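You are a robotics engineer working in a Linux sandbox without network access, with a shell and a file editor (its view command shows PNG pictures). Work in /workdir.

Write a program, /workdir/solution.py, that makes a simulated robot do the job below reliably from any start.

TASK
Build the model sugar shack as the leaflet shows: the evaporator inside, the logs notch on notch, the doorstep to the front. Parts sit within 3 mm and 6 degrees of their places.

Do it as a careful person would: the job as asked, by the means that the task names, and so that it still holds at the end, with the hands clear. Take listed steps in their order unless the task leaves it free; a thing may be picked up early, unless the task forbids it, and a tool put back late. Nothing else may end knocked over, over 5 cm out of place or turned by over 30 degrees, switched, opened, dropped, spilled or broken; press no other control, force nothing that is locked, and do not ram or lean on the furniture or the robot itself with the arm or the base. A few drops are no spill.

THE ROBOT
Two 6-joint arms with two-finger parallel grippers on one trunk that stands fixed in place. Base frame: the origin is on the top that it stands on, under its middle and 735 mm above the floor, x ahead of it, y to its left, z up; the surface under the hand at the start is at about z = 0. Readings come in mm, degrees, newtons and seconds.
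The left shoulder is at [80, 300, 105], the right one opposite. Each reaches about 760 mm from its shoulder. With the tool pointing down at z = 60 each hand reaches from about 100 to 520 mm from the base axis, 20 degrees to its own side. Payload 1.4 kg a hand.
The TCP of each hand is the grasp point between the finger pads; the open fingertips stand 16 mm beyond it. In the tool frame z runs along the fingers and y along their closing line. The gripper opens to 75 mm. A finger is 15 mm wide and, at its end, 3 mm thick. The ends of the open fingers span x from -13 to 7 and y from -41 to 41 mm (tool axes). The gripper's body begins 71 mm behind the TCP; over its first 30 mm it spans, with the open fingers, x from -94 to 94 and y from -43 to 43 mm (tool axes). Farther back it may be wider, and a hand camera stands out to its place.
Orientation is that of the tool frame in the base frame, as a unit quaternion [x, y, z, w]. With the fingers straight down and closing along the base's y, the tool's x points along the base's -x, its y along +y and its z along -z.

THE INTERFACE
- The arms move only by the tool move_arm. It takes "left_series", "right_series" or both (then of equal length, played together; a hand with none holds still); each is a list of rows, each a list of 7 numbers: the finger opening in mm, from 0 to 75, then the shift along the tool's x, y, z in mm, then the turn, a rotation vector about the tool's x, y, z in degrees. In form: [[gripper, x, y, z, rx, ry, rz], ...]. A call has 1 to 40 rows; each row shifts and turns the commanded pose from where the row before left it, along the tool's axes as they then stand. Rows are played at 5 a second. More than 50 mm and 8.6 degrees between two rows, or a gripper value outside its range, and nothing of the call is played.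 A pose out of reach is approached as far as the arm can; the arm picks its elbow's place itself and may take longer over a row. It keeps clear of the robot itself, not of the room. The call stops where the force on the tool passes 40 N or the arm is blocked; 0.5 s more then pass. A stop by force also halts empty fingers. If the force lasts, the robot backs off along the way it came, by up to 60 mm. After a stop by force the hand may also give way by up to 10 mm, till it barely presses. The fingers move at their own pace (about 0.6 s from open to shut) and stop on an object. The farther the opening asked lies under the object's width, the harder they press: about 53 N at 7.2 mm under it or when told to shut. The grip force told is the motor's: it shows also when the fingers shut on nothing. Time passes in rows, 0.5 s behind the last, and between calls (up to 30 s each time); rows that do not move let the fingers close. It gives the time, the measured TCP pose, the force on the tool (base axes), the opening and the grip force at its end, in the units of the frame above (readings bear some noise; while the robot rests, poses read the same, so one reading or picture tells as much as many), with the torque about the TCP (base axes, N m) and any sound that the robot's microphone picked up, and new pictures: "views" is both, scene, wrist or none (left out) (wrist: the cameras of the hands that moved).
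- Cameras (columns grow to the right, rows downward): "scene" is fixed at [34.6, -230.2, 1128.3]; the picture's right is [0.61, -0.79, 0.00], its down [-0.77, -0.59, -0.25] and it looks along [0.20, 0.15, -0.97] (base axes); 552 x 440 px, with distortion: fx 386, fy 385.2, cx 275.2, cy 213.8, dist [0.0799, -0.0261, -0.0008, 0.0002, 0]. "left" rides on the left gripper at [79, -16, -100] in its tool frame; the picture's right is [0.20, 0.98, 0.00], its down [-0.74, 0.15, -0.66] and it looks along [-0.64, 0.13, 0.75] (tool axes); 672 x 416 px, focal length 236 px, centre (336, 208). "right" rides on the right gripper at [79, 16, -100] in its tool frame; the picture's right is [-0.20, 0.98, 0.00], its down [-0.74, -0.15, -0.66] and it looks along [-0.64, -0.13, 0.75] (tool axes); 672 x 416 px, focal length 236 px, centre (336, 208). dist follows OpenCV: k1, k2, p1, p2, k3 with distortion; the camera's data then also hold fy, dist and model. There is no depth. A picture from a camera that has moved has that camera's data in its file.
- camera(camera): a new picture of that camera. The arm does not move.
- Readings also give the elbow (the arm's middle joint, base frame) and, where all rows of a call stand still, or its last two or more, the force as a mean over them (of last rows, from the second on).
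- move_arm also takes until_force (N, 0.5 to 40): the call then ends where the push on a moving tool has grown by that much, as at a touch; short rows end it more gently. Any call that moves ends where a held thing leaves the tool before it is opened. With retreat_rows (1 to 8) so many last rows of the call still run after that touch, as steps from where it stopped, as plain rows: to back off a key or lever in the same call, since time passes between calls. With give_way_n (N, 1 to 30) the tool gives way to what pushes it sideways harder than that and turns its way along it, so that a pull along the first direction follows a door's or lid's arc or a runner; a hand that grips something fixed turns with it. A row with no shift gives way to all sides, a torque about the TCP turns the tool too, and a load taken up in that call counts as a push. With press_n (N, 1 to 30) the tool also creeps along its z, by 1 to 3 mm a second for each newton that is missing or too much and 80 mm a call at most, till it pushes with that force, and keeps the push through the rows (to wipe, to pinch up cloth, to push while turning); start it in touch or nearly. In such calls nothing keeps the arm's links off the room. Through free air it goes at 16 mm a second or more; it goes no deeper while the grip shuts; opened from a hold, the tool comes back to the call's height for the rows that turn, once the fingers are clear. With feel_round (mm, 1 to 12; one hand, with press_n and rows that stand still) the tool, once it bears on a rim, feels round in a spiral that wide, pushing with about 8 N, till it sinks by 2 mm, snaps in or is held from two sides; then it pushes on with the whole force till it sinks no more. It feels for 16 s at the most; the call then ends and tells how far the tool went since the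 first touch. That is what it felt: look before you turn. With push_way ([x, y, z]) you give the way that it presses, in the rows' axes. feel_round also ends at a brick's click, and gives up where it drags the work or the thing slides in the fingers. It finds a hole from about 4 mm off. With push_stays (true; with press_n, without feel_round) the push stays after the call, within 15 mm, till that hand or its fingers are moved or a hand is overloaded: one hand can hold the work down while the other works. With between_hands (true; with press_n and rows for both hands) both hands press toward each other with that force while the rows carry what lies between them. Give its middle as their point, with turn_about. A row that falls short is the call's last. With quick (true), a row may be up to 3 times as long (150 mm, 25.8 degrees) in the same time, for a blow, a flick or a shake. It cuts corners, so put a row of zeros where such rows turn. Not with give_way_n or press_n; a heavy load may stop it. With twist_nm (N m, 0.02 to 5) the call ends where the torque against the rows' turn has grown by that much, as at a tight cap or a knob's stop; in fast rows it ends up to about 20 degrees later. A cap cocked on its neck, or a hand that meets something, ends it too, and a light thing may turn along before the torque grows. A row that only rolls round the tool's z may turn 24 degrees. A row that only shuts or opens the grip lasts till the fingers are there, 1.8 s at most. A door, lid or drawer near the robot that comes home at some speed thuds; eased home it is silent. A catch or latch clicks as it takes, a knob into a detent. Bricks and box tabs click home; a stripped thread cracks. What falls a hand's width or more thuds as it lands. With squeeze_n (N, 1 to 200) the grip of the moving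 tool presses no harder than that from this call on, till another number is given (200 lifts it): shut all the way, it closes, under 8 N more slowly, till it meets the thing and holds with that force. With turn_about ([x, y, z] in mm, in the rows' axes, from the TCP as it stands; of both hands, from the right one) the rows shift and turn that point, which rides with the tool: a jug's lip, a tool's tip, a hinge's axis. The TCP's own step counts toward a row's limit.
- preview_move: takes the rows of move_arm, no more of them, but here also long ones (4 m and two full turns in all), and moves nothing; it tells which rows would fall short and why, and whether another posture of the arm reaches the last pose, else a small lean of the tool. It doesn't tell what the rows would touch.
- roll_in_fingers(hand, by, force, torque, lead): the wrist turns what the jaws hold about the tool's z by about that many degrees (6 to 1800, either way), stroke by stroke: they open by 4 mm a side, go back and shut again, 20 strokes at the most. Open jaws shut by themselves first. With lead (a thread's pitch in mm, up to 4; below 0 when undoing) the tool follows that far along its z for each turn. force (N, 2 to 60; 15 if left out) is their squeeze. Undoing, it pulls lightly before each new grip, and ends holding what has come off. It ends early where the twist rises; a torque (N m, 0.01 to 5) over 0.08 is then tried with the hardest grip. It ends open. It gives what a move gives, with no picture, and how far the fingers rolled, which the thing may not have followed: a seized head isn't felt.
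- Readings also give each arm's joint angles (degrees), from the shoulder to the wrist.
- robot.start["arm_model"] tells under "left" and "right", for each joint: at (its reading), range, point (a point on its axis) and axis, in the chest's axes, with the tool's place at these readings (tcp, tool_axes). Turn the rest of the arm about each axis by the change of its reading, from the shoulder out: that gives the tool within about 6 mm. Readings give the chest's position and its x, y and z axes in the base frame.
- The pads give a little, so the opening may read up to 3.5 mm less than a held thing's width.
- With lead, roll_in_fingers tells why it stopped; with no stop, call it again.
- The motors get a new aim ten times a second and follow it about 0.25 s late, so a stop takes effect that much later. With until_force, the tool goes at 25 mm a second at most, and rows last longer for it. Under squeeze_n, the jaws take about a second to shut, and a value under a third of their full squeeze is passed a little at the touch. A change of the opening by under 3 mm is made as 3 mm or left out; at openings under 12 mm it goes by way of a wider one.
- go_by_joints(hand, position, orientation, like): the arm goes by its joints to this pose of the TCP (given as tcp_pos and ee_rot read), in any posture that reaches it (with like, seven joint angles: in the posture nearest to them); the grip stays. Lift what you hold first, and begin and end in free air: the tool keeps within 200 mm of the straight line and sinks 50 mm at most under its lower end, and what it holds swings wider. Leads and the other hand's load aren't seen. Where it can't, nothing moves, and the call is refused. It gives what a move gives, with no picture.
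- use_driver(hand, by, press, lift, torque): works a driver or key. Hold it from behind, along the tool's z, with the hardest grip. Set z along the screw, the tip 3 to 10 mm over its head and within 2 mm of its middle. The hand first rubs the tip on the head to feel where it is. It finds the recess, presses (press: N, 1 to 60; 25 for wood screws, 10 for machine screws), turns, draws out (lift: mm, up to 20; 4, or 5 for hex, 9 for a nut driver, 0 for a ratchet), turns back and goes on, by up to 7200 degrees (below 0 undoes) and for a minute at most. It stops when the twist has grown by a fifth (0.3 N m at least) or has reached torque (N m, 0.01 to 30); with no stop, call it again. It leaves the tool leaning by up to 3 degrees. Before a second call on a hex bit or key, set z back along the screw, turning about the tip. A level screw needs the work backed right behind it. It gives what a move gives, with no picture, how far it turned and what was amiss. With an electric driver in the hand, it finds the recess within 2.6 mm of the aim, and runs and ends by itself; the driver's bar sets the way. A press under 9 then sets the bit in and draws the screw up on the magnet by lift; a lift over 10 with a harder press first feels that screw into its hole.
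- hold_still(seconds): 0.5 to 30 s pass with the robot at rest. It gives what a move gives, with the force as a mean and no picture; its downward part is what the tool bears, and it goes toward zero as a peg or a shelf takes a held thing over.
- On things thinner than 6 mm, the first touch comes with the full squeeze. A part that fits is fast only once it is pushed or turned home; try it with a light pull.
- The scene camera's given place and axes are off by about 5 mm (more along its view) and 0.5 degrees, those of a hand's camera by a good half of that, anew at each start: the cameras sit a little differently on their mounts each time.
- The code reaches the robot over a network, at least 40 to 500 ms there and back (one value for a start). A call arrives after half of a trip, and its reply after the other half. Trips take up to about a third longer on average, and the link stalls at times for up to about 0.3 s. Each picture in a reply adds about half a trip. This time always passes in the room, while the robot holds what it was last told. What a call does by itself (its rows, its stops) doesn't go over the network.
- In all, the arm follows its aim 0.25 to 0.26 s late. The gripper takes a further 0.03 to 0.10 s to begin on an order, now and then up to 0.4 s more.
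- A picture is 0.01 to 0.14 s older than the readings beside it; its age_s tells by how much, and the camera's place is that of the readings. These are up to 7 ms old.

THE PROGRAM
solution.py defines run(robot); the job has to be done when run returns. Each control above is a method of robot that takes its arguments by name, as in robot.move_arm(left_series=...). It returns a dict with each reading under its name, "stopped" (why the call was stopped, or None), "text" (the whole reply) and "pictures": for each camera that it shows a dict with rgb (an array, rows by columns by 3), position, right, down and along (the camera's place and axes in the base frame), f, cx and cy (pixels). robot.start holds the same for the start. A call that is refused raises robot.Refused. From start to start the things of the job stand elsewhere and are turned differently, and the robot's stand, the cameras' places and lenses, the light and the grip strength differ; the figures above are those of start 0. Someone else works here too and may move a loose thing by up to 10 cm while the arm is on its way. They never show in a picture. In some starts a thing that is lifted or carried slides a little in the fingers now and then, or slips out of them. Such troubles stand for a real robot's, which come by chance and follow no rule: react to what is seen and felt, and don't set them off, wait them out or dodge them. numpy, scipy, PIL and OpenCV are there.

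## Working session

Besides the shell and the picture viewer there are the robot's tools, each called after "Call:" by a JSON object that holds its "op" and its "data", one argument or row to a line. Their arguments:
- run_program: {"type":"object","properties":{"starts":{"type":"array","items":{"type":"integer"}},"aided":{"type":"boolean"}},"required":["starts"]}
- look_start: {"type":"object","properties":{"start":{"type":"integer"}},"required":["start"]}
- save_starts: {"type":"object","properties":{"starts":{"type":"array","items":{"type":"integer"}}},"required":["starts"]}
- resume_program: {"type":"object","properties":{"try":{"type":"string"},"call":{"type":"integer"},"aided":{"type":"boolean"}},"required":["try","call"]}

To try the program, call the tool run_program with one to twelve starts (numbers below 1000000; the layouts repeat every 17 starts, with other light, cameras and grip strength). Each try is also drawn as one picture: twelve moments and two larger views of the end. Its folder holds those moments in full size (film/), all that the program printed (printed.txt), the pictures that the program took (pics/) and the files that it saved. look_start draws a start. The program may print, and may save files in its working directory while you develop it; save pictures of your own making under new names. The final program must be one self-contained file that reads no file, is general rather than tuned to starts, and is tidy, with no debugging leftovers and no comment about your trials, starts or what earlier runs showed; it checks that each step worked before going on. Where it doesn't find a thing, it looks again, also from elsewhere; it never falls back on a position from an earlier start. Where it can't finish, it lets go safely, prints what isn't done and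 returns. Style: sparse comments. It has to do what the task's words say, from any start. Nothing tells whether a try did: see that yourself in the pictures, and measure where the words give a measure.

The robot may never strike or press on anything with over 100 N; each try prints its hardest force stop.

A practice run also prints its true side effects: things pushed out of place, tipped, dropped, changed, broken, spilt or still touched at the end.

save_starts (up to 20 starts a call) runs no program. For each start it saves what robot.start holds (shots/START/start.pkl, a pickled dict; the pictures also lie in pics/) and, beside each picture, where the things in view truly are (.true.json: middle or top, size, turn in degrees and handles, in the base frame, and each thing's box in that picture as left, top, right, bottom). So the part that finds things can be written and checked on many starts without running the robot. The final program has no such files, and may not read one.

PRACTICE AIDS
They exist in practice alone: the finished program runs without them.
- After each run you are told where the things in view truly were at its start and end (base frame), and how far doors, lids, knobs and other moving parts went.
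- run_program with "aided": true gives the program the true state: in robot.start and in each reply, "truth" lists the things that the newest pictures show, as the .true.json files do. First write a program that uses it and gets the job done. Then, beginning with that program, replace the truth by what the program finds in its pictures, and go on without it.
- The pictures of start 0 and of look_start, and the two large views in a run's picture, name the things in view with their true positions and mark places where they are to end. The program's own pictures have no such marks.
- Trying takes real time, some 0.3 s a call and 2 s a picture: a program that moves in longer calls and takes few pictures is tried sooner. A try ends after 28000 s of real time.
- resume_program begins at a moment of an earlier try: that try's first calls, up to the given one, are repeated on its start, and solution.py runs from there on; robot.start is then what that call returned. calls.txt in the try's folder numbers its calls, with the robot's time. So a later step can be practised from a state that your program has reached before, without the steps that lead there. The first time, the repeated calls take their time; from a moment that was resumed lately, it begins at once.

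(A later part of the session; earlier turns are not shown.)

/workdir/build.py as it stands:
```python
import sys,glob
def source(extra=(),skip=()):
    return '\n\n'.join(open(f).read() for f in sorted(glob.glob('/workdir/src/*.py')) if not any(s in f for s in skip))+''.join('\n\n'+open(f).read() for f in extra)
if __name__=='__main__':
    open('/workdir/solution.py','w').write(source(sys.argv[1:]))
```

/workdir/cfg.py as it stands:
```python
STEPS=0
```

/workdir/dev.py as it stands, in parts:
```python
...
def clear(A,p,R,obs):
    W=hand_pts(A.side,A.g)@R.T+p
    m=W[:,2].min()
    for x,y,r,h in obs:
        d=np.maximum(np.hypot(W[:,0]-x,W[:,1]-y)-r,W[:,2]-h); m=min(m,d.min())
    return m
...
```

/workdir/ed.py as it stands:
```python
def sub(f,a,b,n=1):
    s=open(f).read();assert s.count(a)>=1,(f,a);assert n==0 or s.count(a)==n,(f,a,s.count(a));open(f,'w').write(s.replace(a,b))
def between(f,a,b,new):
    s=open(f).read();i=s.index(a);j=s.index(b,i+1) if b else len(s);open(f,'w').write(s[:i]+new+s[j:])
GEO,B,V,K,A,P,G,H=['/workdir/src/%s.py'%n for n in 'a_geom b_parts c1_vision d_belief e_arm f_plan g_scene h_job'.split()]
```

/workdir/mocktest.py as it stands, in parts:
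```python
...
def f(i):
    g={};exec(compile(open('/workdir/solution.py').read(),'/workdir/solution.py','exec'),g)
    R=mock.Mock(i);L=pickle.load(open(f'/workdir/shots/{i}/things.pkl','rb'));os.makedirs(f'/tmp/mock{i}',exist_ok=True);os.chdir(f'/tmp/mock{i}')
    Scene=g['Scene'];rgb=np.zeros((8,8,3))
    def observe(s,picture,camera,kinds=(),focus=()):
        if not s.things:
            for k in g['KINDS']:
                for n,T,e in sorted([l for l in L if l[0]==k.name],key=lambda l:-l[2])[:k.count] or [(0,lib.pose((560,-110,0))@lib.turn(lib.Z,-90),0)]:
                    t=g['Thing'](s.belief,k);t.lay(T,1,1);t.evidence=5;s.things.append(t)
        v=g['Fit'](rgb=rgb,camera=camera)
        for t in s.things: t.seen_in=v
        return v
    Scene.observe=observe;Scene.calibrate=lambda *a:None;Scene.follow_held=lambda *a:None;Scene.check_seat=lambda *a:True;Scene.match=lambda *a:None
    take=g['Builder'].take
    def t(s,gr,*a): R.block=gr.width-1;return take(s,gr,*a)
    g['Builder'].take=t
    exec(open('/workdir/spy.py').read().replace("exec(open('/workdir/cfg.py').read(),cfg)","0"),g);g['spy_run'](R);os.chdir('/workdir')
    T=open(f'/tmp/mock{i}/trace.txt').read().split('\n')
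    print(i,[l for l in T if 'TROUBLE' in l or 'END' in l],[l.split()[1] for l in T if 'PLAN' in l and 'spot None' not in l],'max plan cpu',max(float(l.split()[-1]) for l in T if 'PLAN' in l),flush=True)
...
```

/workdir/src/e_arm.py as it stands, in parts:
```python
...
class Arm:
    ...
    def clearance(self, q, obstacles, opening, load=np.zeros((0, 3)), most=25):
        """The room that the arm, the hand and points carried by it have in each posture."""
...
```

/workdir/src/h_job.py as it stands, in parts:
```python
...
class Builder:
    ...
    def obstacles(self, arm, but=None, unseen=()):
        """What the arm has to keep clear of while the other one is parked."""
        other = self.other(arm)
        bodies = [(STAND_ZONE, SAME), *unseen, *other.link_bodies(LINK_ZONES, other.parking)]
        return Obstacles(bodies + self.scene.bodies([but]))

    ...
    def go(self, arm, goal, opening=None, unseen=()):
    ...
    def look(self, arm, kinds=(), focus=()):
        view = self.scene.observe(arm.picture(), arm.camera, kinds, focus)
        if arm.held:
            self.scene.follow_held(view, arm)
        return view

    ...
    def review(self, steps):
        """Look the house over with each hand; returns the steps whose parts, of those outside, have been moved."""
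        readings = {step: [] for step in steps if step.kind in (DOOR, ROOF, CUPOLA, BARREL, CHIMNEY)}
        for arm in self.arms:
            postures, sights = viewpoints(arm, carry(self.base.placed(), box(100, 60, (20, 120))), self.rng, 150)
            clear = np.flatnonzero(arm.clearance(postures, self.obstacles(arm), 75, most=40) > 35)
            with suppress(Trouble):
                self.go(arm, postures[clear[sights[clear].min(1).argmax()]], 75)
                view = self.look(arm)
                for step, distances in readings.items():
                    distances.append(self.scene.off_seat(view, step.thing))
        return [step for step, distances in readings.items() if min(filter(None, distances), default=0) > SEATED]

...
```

```bash
cd /workdir && cat src/g_scene.py; cat spy.py
```

```text
# ---------------------------------------------------------------- what is where

SEATED = 3.3  # mm that any end of a part may seem to lie off its seat


def level_axes(T):
    """The table's axes, in the frame T."""
    return pose(axes=T[:3, :3].T)


def on_table(T, mm, degrees):
    """Covariance of a pose that is only free to slide and turn on the table."""
    return spread((mm, mm, .15), (.2, .2, degrees), level_axes(T))


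def overlap(kind, T, other, U):
    near = np.linalg.norm(T[:3, 3] - U[:3, 3]) < kind.shape.size + other.shape.size
    return near and min(a.hull.distance(carry(V, b.middle + .7 * (b.skin[::3] - b.middle))).min()
                        for a, b, V in ((kind, other, inv(T) @ U), (other, kind, inv(U) @ T))) < -1


class Thing(Frame):
    """A part that has been seen: on the table, in a hand or on the base."""

    def __init__(self, belief, kind):
        super().__init__(belief, None, SAME, WANDER)
        self.kind, self.evidence, self.closest, self.doubted, self.seen_in = kind, 0, 0, False, None
        self.seat, self.in_hand, self.perched = None, None, False
        self.disturb()

    def lay(self, T, mm=50, degrees=20, perched=False):
        """Have it lie at about T: on the table, or perched on other things."""
        self.parent, self.local, self.perched = None, T if perched else self.kind.laid(T), perched
        self.loosen(on_table(self.local, mm, degrees) + perched * spread(2.5, 2.5), 0)
        self.disturb()

    def credit(self, view, fit):
        self.evidence = min(max(self.evidence, 0) + min(.8 * fit.share + fit.count / 200, 2), 5)
        self.closest, self.doubted, self.seen_in = max(self.closest, fit.area), False, view

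    def disturb(self):
        self.roll_odds, self.disturbed = 2.5 * (ROLLS == 0), True

    def roll_chances(self):
        chances = np.exp(self.roll_odds - self.roll_odds.max())
        return chances / chances.sum()

    def roll_unsure(self):
        near = abs((ROLLS - roll_of(self.local) + 90) % 180 - 90) < 12
        return self.kind.notch and self.disturbed and self.roll_chances() @ near < .93

    def weigh_roll(self, odds):
        """Take in evidence of how a log has rolled; returns the turn to the likeliest roll."""
        self.roll_odds = self.roll_odds + odds
        change = turn(X, ROLLS[self.roll_odds.argmax()] - roll_of(self.local))
        self.local = self.local @ change
        self.belief.renew(self, adjoint(inv(change)) @ np.eye(len(self.belief.P))[self.slot], 0)
        return change


class Scene:
    def __init__(self, robot):
        self.robot, self.belief, self.rng = robot, Belief(), np.random.default_rng(1)
        self.arms = [Arm(robot, side, self.belief) for side in ('left', 'right')]
        self.overhead = Frame(self.belief, None, camera_pose(robot.start['pictures']['scene']), spread((5, 5, 8), .6))
        self.things, self.table_colours, self.outlines = [], {}, {}
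        self.upset, self.under_way = set(), False

    def all_of(self, kind):
        return sorted((thing for thing in self.things if thing.kind is kind), key=lambda thing: -thing.evidence)

    def loose(self, kind):
        return [thing for thing in self.all_of(kind) if thing.parent is None]

    def missing(self):
        return [kind for kind in KINDS
                if sum(thing.evidence >= 2 and not thing.doubted for thing in self.all_of(kind)) < kind.count]

    def group(self, thing):
        """The thing and what is built on it."""
        return [thing] + [other for other in self.things if other.parent is thing]

    def house(self, kind):
        return [thing for thing in self.loose(kind) if len(self.group(thing)) > 1]

    def parts(self, thing):
        return [(member.kind, SAME if member is thing else member.local) for member in self.group(thing)]

    def forget(self, thing):
        if len(self.group(thing)) == 1:
            self.things.remove(thing)
            self.belief.remove(thing)

    def bodies(self, but=()):
        return [(thing.kind.shape, thing.placed()) for thing in self.things if thing not in but]

    def in_the_way(self, kind, T, but=()):
        return [thing for thing in self.things if thing not in but and overlap(kind, T, thing.kind, thing.placed())]

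    def view(self, picture, camera):
        view = View(picture, camera, *self.table_colours.get(camera, ()))
        self.table_colours[camera] = [view.table_colour]
        return view

    def hand_outline(self, arm):
        width = round(arm.held_width if arm.held else arm.width)
        if width not in self.outlines:
            self.outlines[width] = finger_outline(width)
        return [(shape, inv(arm.camera.local)) for shape in self.outlines[width]]

    def hiders(self, view, but=()):
        """All else that may be in a picture, in its camera's frame."""
        bodies, own = [(STAND, SAME)] + self.bodies(but), []
        for arm in self.arms:
            if arm.camera is view.camera:
                bodies += arm.link_bodies(LINKS[:1])
                own = self.hand_outline(arm)
            else:
                bodies += arm.link_bodies(LINKS) + arm.hand_bodies()
        back = inv(view.camera.placed())
        return own + [(shape, back @ T) for shape, T in bodies]

    def calibrate(self, arm, picture):
        """Learn from the fingers how the camera sits on the hand."""
        (fingers, T), roots = self.hand_outline(arm)
        view = self.view(picture, arm.camera)
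        fit = view.fit([(fingers, SAME)], T, self.belief.doubt(arm.tool.seen_from(arm.camera)[1]), [roots], 3)
        if fit and fit.match > .4:
            self.absorb(view, arm.tool, fit, spread(.15, .08))

    def absorb(self, view, frame, fit, noise):
        """Take a fit in as a measurement; False if it is too far from what is believed."""
        T, J = frame.seen_from(view.camera)
        softer = np.linalg.inv(np.eye(6) + fit.information @ noise)
        pull = softer @ (fit.pull + fit.information @ pose_twist(inv(T) @ fit.frame))
        information = softer @ fit.information + 1e-9 * np.eye(6)
        surprise = pull @ np.linalg.solve(information + information @ self.belief.doubt(J) @ information, pull)
        if surprise < 70:
            self.belief.update(J, information, pull)
        return surprise < 70

    def learn(self, view, thing, fit, rough=False):
        points = fit.edges['points']
        depth, span = np.median(points[:, 2]), np.linalg.norm(points.std(0)) * 3 + 5
        pixel = depth / view.focal[0] * (6 if rough else 1)
        noise = spread(np.array([.25, .25, .25 + .5 * depth / span]) * pixel, np.degrees(.5 * pixel / span),
                       inv(fit.frame) @ pose(points.mean(0)))
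        if self.absorb(view, thing, fit, noise):
            return True
        thing.loosen(on_table(thing.placed(), 3, 3))
        return self.absorb(view, thing, fit, noise)

    def confirm(self, view, thing, fit):
        rough = thing.kind is LEAFLET or thing.evidence < 1 and (fit.match < SURE or fit.share < .5)
        if self.learn(view, thing, fit, rough):
            thing.credit(view, fit)

    def match(self, view, thing, extra=spread(.5, .4)):
        """Fit a thing to the picture from where it is believed to be."""
        T, J = thing.seen_from(view.camera)
        return view.match(self.parts(thing), T, self.belief.doubt(J) + extra, self.hiders(view, self.group(thing)))

    def rematch(self, view, parts, T, hiders, extra=0):
        """The best fit of something on the table from a rough pose, or from one that looks nearly the same."""
        kind, camera = parts[0][0], view.camera.placed()

        def loosely(T):
            doubt = self.belief.doubt(adjoint(inv(T)) @ view.camera.jacobian()) + extra
            return view.match(parts, T, doubt + on_table(camera @ T, 3 + kind.shape.size / 40, 8), hiders)

        fit = loosely(T)
        if fit is None or fit.match < .6 or fit.match > .97 and kind.count > 1:
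            return fit
        others = [loosely(fit.frame @ change) for change in kind.lookalikes]
        return max([fit] + [other for other in others if other and other.score > 1.02 * fit.score
                            and other.count > .8 * fit.count], key=lambda fit: fit.score)

    def match_perched(self, view, kind, T, hiders):
        """Fit a log that seems to lie on the table at T as resting on the things under it, if there are any."""
        camera, things = view.camera.placed(), Obstacles(self.bodies())
        along, heights, lift = np.linspace(-1, 1, 40) * (kind.notch + 20), np.arange(40), 13
        sight = (camera - T)[:3, 3] / (camera - T)[2, 3]
        for _ in range(2):
            axis = carry(T, along[:, None] * X) + lift * sight
            columns = (axis * (1, 1, 0))[:, None] + heights[:, None] * Z
            filled = things.clearance(columns.reshape(-1, 1, 3), 0, 1, table=False) < 1
            tops = (filled.reshape(len(along), -1) * heights).max(1)
            slopes = (tops[20:] - tops[:20, None]) / (along[20:] - along[:20, None])
            lifts = tops[20:] - slopes * along[20:]
            lift, slope = lifts.max(), slopes.flat[lifts.argmax()]
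        T = pose(T[:3, 3] + lift * sight) @ aligned(T[:3, 0], T[:3, 0] + slope * Z) @ pose(axes=T[:3, :3])
        return self.rematch(view, [(kind, SAME)], inv(camera) @ T, hiders, spread(2, 2)) if lift > 4 else None

    def rolled(self, view, thing, fit):
        """Judge how far a log has rolled, and fit it again if that is news."""
        hiders = self.hiders(view, [thing])
        change = thing.weigh_roll(view.roll_odds(thing.kind, fit.frame, hiders))
        if gap(SAME, change)[1] < 3:
            return fit
        T = fit.frame @ change
        return view.match(self.parts(thing), T, self.belief.doubt(thing.seen_from(view.camera)[1]), hiders) or fit

    def measure_house(self, view, base, whole):
        """Measure the base and each part on it by itself, starting from the fit of the whole."""
        group = self.group(base)
        bodies, hiders = [(kind.shape, whole.frame @ T) for kind, T in self.parts(base)], self.hiders(view, group)
        for i, thing in enumerate(group):
            prior = self.belief.doubt(thing.seen_from(base)[1]) + spread(.5, .3)
            others = view.near([bodies[i]], bodies[:i] + bodies[i + 1:] + hiders)
            fit = view.fit([(thing.kind.shape, SAME)], bodies[i][1], prior, others, 3)
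            if fit and fit.match > .72 and fit.count > 20 and self.learn(view, thing, fit):
                thing.seen_in, thing.doubted = view, False
        base.credit(view, whole)

    def track(self, view, thing, closely):
        """Follow a known thing in a picture, and come to doubt it if it is not there."""
        fit, group, kind = self.match(view, thing), self.group(thing), thing.kind
        if fit is None:
            return None
        if len(group) > 1 and fit.match > .66:
            return self.measure_house(view, thing, fit)
        if fit.share > .4 and (closely or fit.match < SURE):
            other = self.rematch(view, self.parts(thing), fit.frame, self.hiders(view, group))
            margin = 1.03 if fit.area > .5 * thing.closest else 1.25
            if (other and other.match > LIKELY - .1 * bool(kind.notch) and other.score > margin * fit.score
                    and other.count > .8 * fit.count):
                T, (distance, angle) = view.camera.placed() @ other.frame, gap(other.frame, fit.frame)
                if distance + kind.shape.size / 100 * angle > 2 and not self.in_the_way(kind, T, group):
                    thing.lay(T, perched=thing.perched)
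                    fit = other
        if kind.notch and fit.match > .62:
            fit = self.rolled(view, thing, fit)
        broken = len(group) > 1 and fit.count > 150 and fit.match < .5
        if fit.match > LIKELY:
            self.confirm(view, thing, fit)
        elif broken or fit.share > .5 and fit.area > 120 and fit.match < .65:
            thing.evidence -= 1 if fit.colour > -.3 else 2.5
            thing.doubted = True
        return fit

    def sightings(self, view, kind, hiders):
        """Good fits of a kind in what the hiders leave of the picture, and whether it is perched in them."""
        uncovered, back = 1 - cv2.dilate(view.covered(hiders), np.ones((3, 3))), inv(view.camera.placed())
        parts = self.parts(*self.house(kind)) if self.house(kind) else [(kind, SAME)]
        for rest in kind.rests if kind in self.upset or kind.notch and self.under_way else kind.rests[:1]:
            free = uncovered.copy()
            for T in view.guesses(kind, rest, free, self.rng):
                fit = flat = self.rematch(view, parts, back @ T, hiders)
                if kind.notch and kind in self.upset:
                    fit = self.match_perched(view, kind, T, hiders)
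                    fit = fit if fit and (not flat or fit.merit > flat.merit) else flat
                if fit and fit.match > LIKELY - .06 * (len(parts) > 1) and fit.count > (25 if fit.share > .5 else 150):
                    free[view.covered([(kind.shape, fit.frame)]) > 0] = 0
                    yield kind, fit, fit is not flat

    def discover(self, view, kinds, shaky):
        """Look for things in what the sure ones leave of the picture. Shaky ones yield to what fits better."""
        camera = view.camera.placed()
        hiders = self.hiders(view, [part for thing in shaky for part in self.group(thing)])
        found = [sighting for kind in kinds for sighting in self.sightings(view, kind, hiders)]
        for kind, fit, perched in sorted(found, key=lambda sighting: -sighting[1].merit):
            T, house = camera @ fit.frame if perched else kind.laid(camera @ fit.frame), self.house(kind)
            rivals = house + self.in_the_way(kind, T, self.group(*house) if house else ())
            if all(thing in shaky and shaky[thing].merit + .04 * fit.count < fit.merit for thing in rivals):
                thing = next((rival for rival in rivals if rival.kind is kind), None) or Thing(self.belief, kind)
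                for rival in set(rivals) - {thing}:
                    self.forget(rival)
                self.things += [thing] * (thing not in self.things)
                shaky.pop(thing, None)
                thing.lay(T, perched=perched)
                self.confirm(view, thing, fit)
                if kind.notch:
                    self.rolled(view, thing, fit)

    def observe(self, picture, camera, kinds=(), focus=()):
        """Follow the known things in a picture, and look for new ones of the given kinds and for those amiss."""
        view, shaky = self.view(picture, camera), {}
        for kind in KINDS:
            for thing in self.loose(kind):
                fit = self.track(view, thing, thing in focus or bool(kinds) and kind.count == 1)
                if fit and fit.match < SURE and fit.share > .5:
                    shaky[thing] = fit
        kinds = [kind for kind in KINDS if kind in kinds or any(thing.doubted for thing in self.loose(kind))]
        if kinds:
            self.discover(view, kinds, shaky)
        for thing in list(self.things):
            if thing.evidence < 0 or thing.doubted and thing.kind not in self.missing():
                self.forget(thing)
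        return view

    def drop_surplus(self):
        for kind in set(KINDS) - set(self.missing()):
            self.upset.discard(kind)
            for thing in self.all_of(kind)[kind.count:]:
                if thing.evidence < 2:
                    self.forget(thing)

    def start_work(self):
        """What has been found so far lies as it was laid out."""
        self.under_way = True
        for thing in self.things:
            thing.roll_odds, thing.disturbed = thing.roll_odds + 3 * (ROLLS == 0), False

    def disturb_around(self, place):
        for thing in self.things:
            if thing.parent is None and np.linalg.norm(thing.local[:2, 3] - place[:2]) < 170:
                thing.disturb()

    def hold(self, arm, thing, grip):
        """The pads have closed on a thing, which has come to lie flat between them."""
        axes, play = inv(grip.grasp), .25 + (grip.span - grip.width) / 5
        thing.local = thing.local @ grip.pick @ axes
        thing.attach(arm.tool, spread((play, 3, play), (3, play, 3), grip.grasp))
        thing.constrain(arm.tool, axes, spread((50, .25, 50), (.4, 90, .4), grip.grasp))
        arm.held, arm.held_width, thing.in_hand = thing, grip.width, None

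    def best_of(self, view, thing, freedoms, margin):
        """Fit a thing with ever more freedom, as long as that explains the picture clearly better."""
        best = self.match(view, thing, spread(.3, .3))
        for freedom in freedoms:
            fit = None if best and best.match > .96 else self.match(view, thing, freedom)
            if fit and (best is None or fit.score > margin * best.score and fit.count > .8 * best.count):
                best = fit
        return best

    def follow_held(self, view, arm):
        """Learn how a thing lies in the fingers, at first and whenever it has slid."""
        thing = arm.held
        slide = spread((1.5, .1, 1.5), (.15, 3, .15), inv(thing.local))
        slide += spread((0, 0, 4), 0, level_axes(thing.placed()))
        fit = self.best_of(view, thing, [slide, 9 * slide], 1.1)
        if fit is None or fit.match < .6:
            return
        if thing.in_hand is not None:
            change = pose_twist(inv(thing.in_hand) @ fit.frame)
            if change @ fit.information @ change < .2 * fit.count * fit.score:
                return
        if thing.in_hand is not None or gap(fit.frame, thing.seen_from(view.camera)[0])[0] > 3:
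            thing.loosen(slide)
        self.learn(view, thing, fit)
        thing.in_hand = fit.frame

    def release(self, arm, frame, seat):
        thing, arm.held = arm.held, None
        if frame:
            thing.parent, thing.local, thing.seat = frame, seat, seat
            thing.loosen(spread((.8, .8, .4), (.5, .5, .8), level_axes(seat)), 0)
        else:
            thing.lay(thing.placed(), 2, 3)

    def lose(self, thing):
        """A thing has fallen, and may lie any way up."""
        self.upset.add(thing.kind)
        self.forget(thing)

    def off_seat(self, view, thing):
        """How far a part on the base lies off its seat: inf if it is gone, None if the picture does not tell."""
        astray = spread(3, 4, pose(thing.kind.middle))
        fit = self.best_of(view, thing, [astray, 6 * astray], 1.35)
        if fit is None or fit.match < .7:
            return np.inf if fit and fit.outline < .7 and fit.share > .4 and fit.colour < 0 else None
        T = inv(thing.parent.seen_from(view.camera)[0]) @ fit.frame
        ends = thing.kind.middle + np.ptp(thing.kind.shape.corners, axis=0) * np.r_[np.eye(3), -np.eye(3)] * .35
        distance = np.linalg.norm(carry(T, ends) - carry(thing.seat, ends), axis=1).max()
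        if distance > SEATED:
            thing.loosen(astray)
            self.learn(view, thing, fit)
        return distance

    def check_seat(self, view, thing, felt):
        """Whether a part lies in its seat. One that was felt to go in need not show."""
        distance = self.off_seat(view, thing)
        if distance == np.inf or distance is None and not felt:
            self.lose(thing)
            raise Trouble(f'the {thing.kind.name} has left its place')
        return distance is None or distance < SEATED
import pickle,time,traceback,os,copy
np.set_printoptions(precision=2,suppress=True,linewidth=220)
LOG=open('trace.txt','w');B=None
def say(*a): print(*a,file=LOG,flush=True)
def now(): return max(a.reply['time_s'] for a in B.arms)
def tw(T): v=pose_twist(T);return np.r_[v[:3],np.degrees(v[3:])]
def wrap(cls,name,before=None,after=None):
    f=getattr(cls,name)
    def g(s,*a,**k):
        c=before(s,*a,**k) if before else None
        r=f(s,*a,**k)
        if after: after(c,r,s,*a,**k)
        return r
    setattr(cls,name,g)
def world_err(A,T): return np.r_[A[:3,3]-T[:3,3],np.degrees(Rotation.from_matrix(A[:3,:3]@T[:3,:3].T).as_rotvec())]
wrap(Arm,'nudge',lambda s,g:(s.q,s.aim),lambda c,r,s,g:say('   nudge z%.1f'%s.forward(g)[2,3],'err',world_err(s.tool.placed(),s.forward(g)),'dq',s.q-g,'lag',s.aim-s.q))
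wrap(Arm,'travel',None,lambda c,r,s,p,*a:say('  travel',s.side,'t%.0f'%now(),len(p),'to',s.tool.placed()[:3,3].round(),'q',s.q.round(),'err',world_err(s.tool.placed(),s.forward(p[-1]))[:3]))
wrap(Arm,'grip',None,lambda c,r,s,o:say('  grip',o,'->',s.width,s.reply[s.side+'_grasp_force']))
_m=View.match
def m(s,parts,T,prior,hiders):
    f=_m(s,parts,T,prior,hiders)
    if f: f.kind=parts[0][0];f.thing=None;f.start=T;s.__dict__.setdefault('fits',[]).append(f)
    return f
View.match=m
def learned(c,r,s,view,thing,fit,*a): fit.thing=thing
wrap(Scene,'learn',None,learned)
def save_view(view,tag):
    s=1.5;im=cv2.resize(view.rgb[:,:,::-1].astype(np.uint8),None,fx=s,fy=s,interpolation=cv2.INTER_CUBIC)
    for f in view.__dict__.get('fits',[]):
        if f.thing or getattr(f,'show',0):
            for p,m in zip(f.edges['pixels'],f.matched): cv2.circle(im,tuple(np.int32(((p+.5)*s-.5)*16)),12,((255,255,0) if f.thing else (0,255,255)) if m else (255,0,255),-1,cv2.LINE_AA,4)
    os.makedirs('ov',exist_ok=True);cv2.imwrite('ov/%s.jpg'%tag,im[::-1,::-1],[1,90])
N=[0];ODD=set()
def looked(c,view,s,arm,*a,**k):
    N[0]+=1;save_view(view,'%03d'%N[0])
    say('  look #%d'%N[0],arm.side,'call',CALLS[0],'shift',world_err(arm.tool.placed(),c[0]),' '.join('%s%.2f'%(f.kind.name[:3],f.match) for f in view.__dict__.get('fits',[]) if f.thing),'+',[t.kind.name for t in s.scene.things if t not in c[1]],'-',[t.kind.name for t in c[1] if t not in s.scene.things],'?',[t.kind.name for t in s.scene.things if t.doubted])
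    if cfg.get('DROPS'):
        for t in s.scene.things:
            if t not in c[1]: say('       new',t.kind.name,t.placed()[:3,3].round(),'up',t.placed()[2,:3].round(2),'perched' if t.perched else '')
        for x in arm.reply.get('truth') or []:
            if x.get('tilt') not in (0,180,None) and (k:=(x['name'],*np.round(np.array(x['centre'])/4))) not in ODD: ODD.add(k);say('       odd truth',x['name'],x['centre'],x['yaw'],x['tilt'])
    for t in s.scene.all_of(BASE):
        if t in c[2] and t.seen_in is view: say('       base shift rel tool',world_err(c[0]@inv(arm.tool.placed())@t.placed(),c[2][t]))
wrap(Builder,'look',lambda s,arm,*a,**k:(arm.tool.placed(),list(s.scene.things),{t:t.placed() for t in s.scene.things}),looked)
def held(c,r,s,view,arm):
    L=view.__dict__.get('fits',[])[c[0]:]
    for f in L:
        f.show=1;d=pose_twist(inv(c[2])@f.frame) if c[2] is not None else np.zeros(6)
        say('       held fit m%.2f n%d px%.2f'%(f.match,f.count,np.sqrt(d@f.information@d/f.count/f.score)),'tool-axes shift',world_err(arm.camera.local@f.frame,arm.camera.local@f.start),'belief shift',world_err(arm.held.local,c[1]) if arm.held else None)
wrap(Scene,'follow_held',lambda s,view,arm:(len(view.__dict__.get('fits',[])),arm.held.local,arm.held.in_hand),held)
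def truth(view,held=None):
    arm=next((a for a in B.arms if a.camera is view.camera),None);T=arm and arm.reply.get('truth')
    if not T: return
    T=[t for v in T.values() for t in v] if isinstance(T,dict) else T
    for t in T:
        if t['name']=='model base': TB[:]=[t]
    if not TB: return
    b=B.base.placed();yaw=np.degrees(np.arctan2(b[1,0],b[0,0]));y=TB[0]['yaw'];y+=180*round((yaw-y)/180)
    F=pose((*TB[0]['centre'][:2],0))@turn(Z,y);out=[]
    for i,st in enumerate(B.steps):
        if st.thing and (st.thing is held if held else st.thing.parent is B.base):
            c=st.kind.shape.corners;c=carry(st.seat,(c.min(0)+c.max(0))/2)[0]
            D=[(carry(inv(F),t['centre'])[0]-c,t) for t in T if st.kind.name in t['name']]
            D=[d for d in D if np.linalg.norm(d[0])<8.5]
            if D: d,t=min(D,key=lambda d:np.linalg.norm(d[0]));TR[i]=d;out.append('%d:%s'%(i,','.join('%.0f'%(v+0.) for v in d.round()+0.))+('/t%s'%t['tilt'] if t.get('tilt') not in (0,180,None) else ''))
    say('  held truth' if held else '  TRUTH base',TB[0]['centre'][:2],y,' '.join(out))
TB=[];TR={}
def checked(c,r,s,view,thing,*a):
    for f in view.__dict__.get('fits',[])[c:]: f.show=1;say('  CHECK',r,'m%.2f s%.3f n%d share %.1f'%(f.match,f.score,f.count,f.share),world_err(inv(thing.parent.seen_from(view.camera)[0])@f.frame,thing.seat))
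    say('  SEATS',' '.join('%d:%s'%(i,','.join('%.1f'%v for v in world_err(st.thing.local,st.thing.seat)[:3])) for i,st in enumerate(B.steps) if st.thing and st.thing.parent is B.base and i>=max(k for k,q in enumerate(B.steps) if q.thing is thing)-3))
    save_view(view,'%03d'%N[0])
    try: truth(view)
    except Exception: say(traceback.format_exc()[-300:].replace('Traceback','TB'),str([a.reply.get('truth') for a in B.arms])[:600])
wrap(Scene,'check_seat',lambda s,view,*a:len(view.__dict__.get('fits',[])),checked)
def planned(c,g,s,step):
    T=g.thing.placed()@g.pick;say(' PLAN',step.kind.name,g.arm.side,'cost %.1f'%g.cost,'at',g.thing.placed()[:3,3].round(),'grasp',g.grasp[:3,3].round(),'w',g.width,g.span,'tilt %.0f'%np.degrees(np.arccos(-T[2,2].clip(-1,1))),'spot',None if g.spot is None else g.spot[:3,3].round(),'cpu %.1f'%(time.process_time()-c))
wrap(Builder,'plan',lambda s,step:time.process_time(),planned)
wrap(Builder,'build',lambda s,step:say('STEP',s.steps.index(step),step.kind.name,'t%.0f'%now(),'call',CALLS[0]))
wrap(Builder,'put',lambda s,*a,**k:say(' PUT call',CALLS[0]))
def lowered(c,r,s,arm,tool,*a): LOW[:]=[tool];say('  felt %.1f'%arm.above(tool(0)),'err',world_err(arm.tool.placed(),tool(0)))
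LOW=[]
wrap(Builder,'lower',None,lowered)
def afresh(c,r,s,arm,focus):
    if LOW and arm.held and arm.above(LOW[0](0))<14 and c:
        h=arm.above(LOW[0](0));say('  LOWER',h<next(st.depth for st in s.steps if st.kind is arm.held.kind)/2,'err',np.r_[world_err(arm.tool.placed(),LOW[0](0))[:2],h],world_err(arm.tool.placed(),LOW[0](0))[2:])
        try: truth(Fit(camera=arm.camera),arm.held)
        except Exception: say(traceback.format_exc()[-300:].replace('Traceback','TB'))
    LOW[:]=[]
wrap(Builder,'look_afresh',lambda s,arm,focus:bool(LOW),afresh)
wrap(Builder,'put',lambda s,*a:LOW.clear())
wrap(Builder,'inspect',lambda s,t:(t.roll_unsure(),N[0]),lambda c,r,s,t:c[0] and say(' INSPECTED',t.kind.name,t.local[:2,3].round(),'roll %.0f'%roll_of(t.local),'looks',N[0]-c[1],'chances',(t.roll_chances()*100).round().astype(int).tolist(),'true',[(x['centre'],x['tilt']) for a in s.arms for x in a.reply.get('truth') or [] if np.linalg.norm(x['centre']-t.local[:3,3])<12]))
wrap(Builder,'search',lambda s,kinds,*a:say(' SEARCH',[k.name for k in kinds]),lambda c,r,s,*a:say(' searched; missing',[k.name for k in s.scene.missing()],'t%.0f'%now(),[(t.kind.name[:3],*t.placed()[:2,3].round().astype(int).tolist()) for t in s.scene.things]))
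_ti=Trouble.__init__
def ti(s,*a): say(' TROUBLE',*a,'call',CALLS[0]);_ti(s,*a)
Trouble.__init__=ti
CALLS=[0];cfg={}
class Count:
    def __init__(s,r): s.r=r;s.start=r.start;s.Refused=r.Refused
    def __getattr__(s,n):
        def f(**k):
            try: o=faked(s.r,n,k) if cfg.get('DROPS') else getattr(s.r,n)(**k)
            except s.Refused as e: say(' REFUSED',n,e);raise
            CALLS[0]+=1
            if CALLS[0]>cfg.get('CAP',1900): raise RuntimeError('too long')
            for l in o.get('text','').split('\n'):
                if 'out of reach' in l or 'sound' in l.lower(): say(' TEXT',l[:200])
            return o
        return f
def spy_run(robot):
    global B,cfg
    if type(robot).__name__!='Mock':
        from dev import Log
        robot=Log(robot)
    say('TRUTHFORMAT',str(robot.start.get('truth'))[:300])
    B=Builder(Count(robot));cfg={};exec(open('/workdir/cfg.py').read(),cfg)
    if cfg.get('DROPS'): exec(open('/workdir/drops.py').read(),globals());fake_setup(robot)
    if cfg.get('STEPS'): B.steps=B.steps[:cfg['STEPS']]
    try:
        if cfg.get('RESUME'): resume(B.robot,*cfg['RESUME'])
        else: B.run()
    except Exception: say(traceback.format_exc());print(traceback.format_exc()[-600:])
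    if TR: print('true offsets',' '.join('%d:%s'%(i,','.join('%.0f'%v for v in d.round()+0.)) for i,d in sorted(TR.items()) if np.linalg.norm(d)>2))
    say('END t%.0f'%now(),'calls',CALLS[0],'pics',N[0],'cpu %.0f'%time.process_time())
    print('t%.0f'%now(),'calls',CALLS[0],'pics',N[0])
import snap
def snapshot(s,picture,camera,kinds=(),focus=()):
    if B is None or picture['rgb'].shape[0]<50 or os.getcwd().startswith('/tmp/mock'): return
    os.makedirs('snap',exist_ok=True);keep=s.outlines;s.outlines={};R=[a.reply for a in s.arms]
    for a in s.arms: a.reply={k:v for k,v in a.reply.items() if k!='pictures'}
    pic={**picture,'rgb':cv2.imencode('.png',picture['rgb'])[1]}
    snap.dump(globals(),dict(B=B,picture=pic,camera=camera,kinds=list(kinds),focus=focus),'snap/%03d.pkl'%(N[0]+1));s.outlines=keep
    for a,r in zip(s.arms,R): a.reply=r
wrap(Scene,'observe',snapshot)

def resume(robot,run,n,last=20):
    global B
    s=snap.load(globals(),'/workdir/runs/%s/snap/%03d.pkl'%(run,n));B=s['B'];N[0]=n;S=B.scene
    B.robot=S.robot=robot
    S.under_way=True
    for a in B.arms: a.robot=robot;a.reply=robot.start
    for t in S.things:
        if not hasattr(t,'roll_odds'): t.roll_odds,t.disturbed=5.5*(ROLLS==0),False
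    for st,new in zip(B.steps,leaflet_steps()): st.__dict__.setdefault('stopovers',0);st.seat=new.seat
    s['picture']['rgb']=cv2.imdecode(s['picture']['rgb'],1);S.observe(s['picture'],s['camera'],s['kinds'],s['focus'])
    B.begin=lambda:None;search=B.search;S.start_work=lambda:(B.__dict__.pop('search'),B.__dict__.pop('begin'),S.__dict__.pop('start_work'));B.search=lambda *a:None
    complete=Builder.complete
    Builder.complete=lambda s,st:True if s.steps.index(st)>=last or st.thing and st.thing.parent is s.base and not done[0] else (done.__setitem__(0,1),complete(s,st))[1]
    done=[0];B.run()
```

```bash
cd /workdir && python3 - <<'E'
from ed import *
sub(H,"""            clear = np.flatnonzero(arm.clearance(postures, self.obstacles(arm), 75, most=40) > 35)
            with suppress(Trouble):
                self.go(arm, postures[clear[sights[clear].min(1).argmax()]], 75)
                view = self.look(arm)
""","""            gains = sights.min(1) * (arm.clearance(postures, self.obstacles(arm), 75, most=40) > 35)
            if not gains.any():
                continue
            with suppress(Trouble):
                self.go(arm, postures[gains.argmax()], 75)
                view = self.look(arm)
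""")
E
sed -i 's/Scene.match=lambda \*a:None$/Scene.match=lambda *a:None;Scene.off_seat=lambda *a:1./' mocktest.py && grep -c off_seat mocktest.py && python3 build.py && time python3 mocktest.py 3 5 2>&1 | tail -12; grep -n "travel" /tmp/mock3/trace.txt | tail -6
```

```text
1
The sugar shack is built.
t1022 calls 869 pics 130
3 ['END t1022 calls 869 pics 130 cpu 30'] [] max plan cpu 2.6
The sugar shack is built.
t1145 calls 929 pics 137
5 ['END t1145 calls 929 pics 137 cpu 37'] ['gable', 'barrel'] max plan cpu 4.5
1044:  travel right t956 4 to [445.  68. 177.] q [-40.  37.  47.  57. 108.  23.] err [-0.41 -0.26  3.4 ]
1080:  travel right t990 3 to [ 169. -600.  432.] q [ 70. -12.  62.  62.  90.  -0.] err [0.09 0.12 0.76]
1082:  travel left t997 1 to [417. 243. 291.] q [-17.  10.  78.  81.  37.  75.] err [ 0.47 -0.11  0.25]
1087:  travel left t1005 1 to [169. 599. 432.] q [-70. -12.  62.  62.  90.  -0.] err [-0.36 -0.65  0.77]
1089:  travel right t1013 1 to [229. -67. 247.] q [ -27.  -29.  120.   54.  127. -110.] err [-0.02 -0.13  0.32]
1094:  travel right t1022 1 to [ 169. -600.  431.] q [ 70. -12.  62.  62.  90.   0.] err [-0.35  0.26  0.29]
real	0m41.680s
user	1m7.730s
sys	0m2.812s
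```

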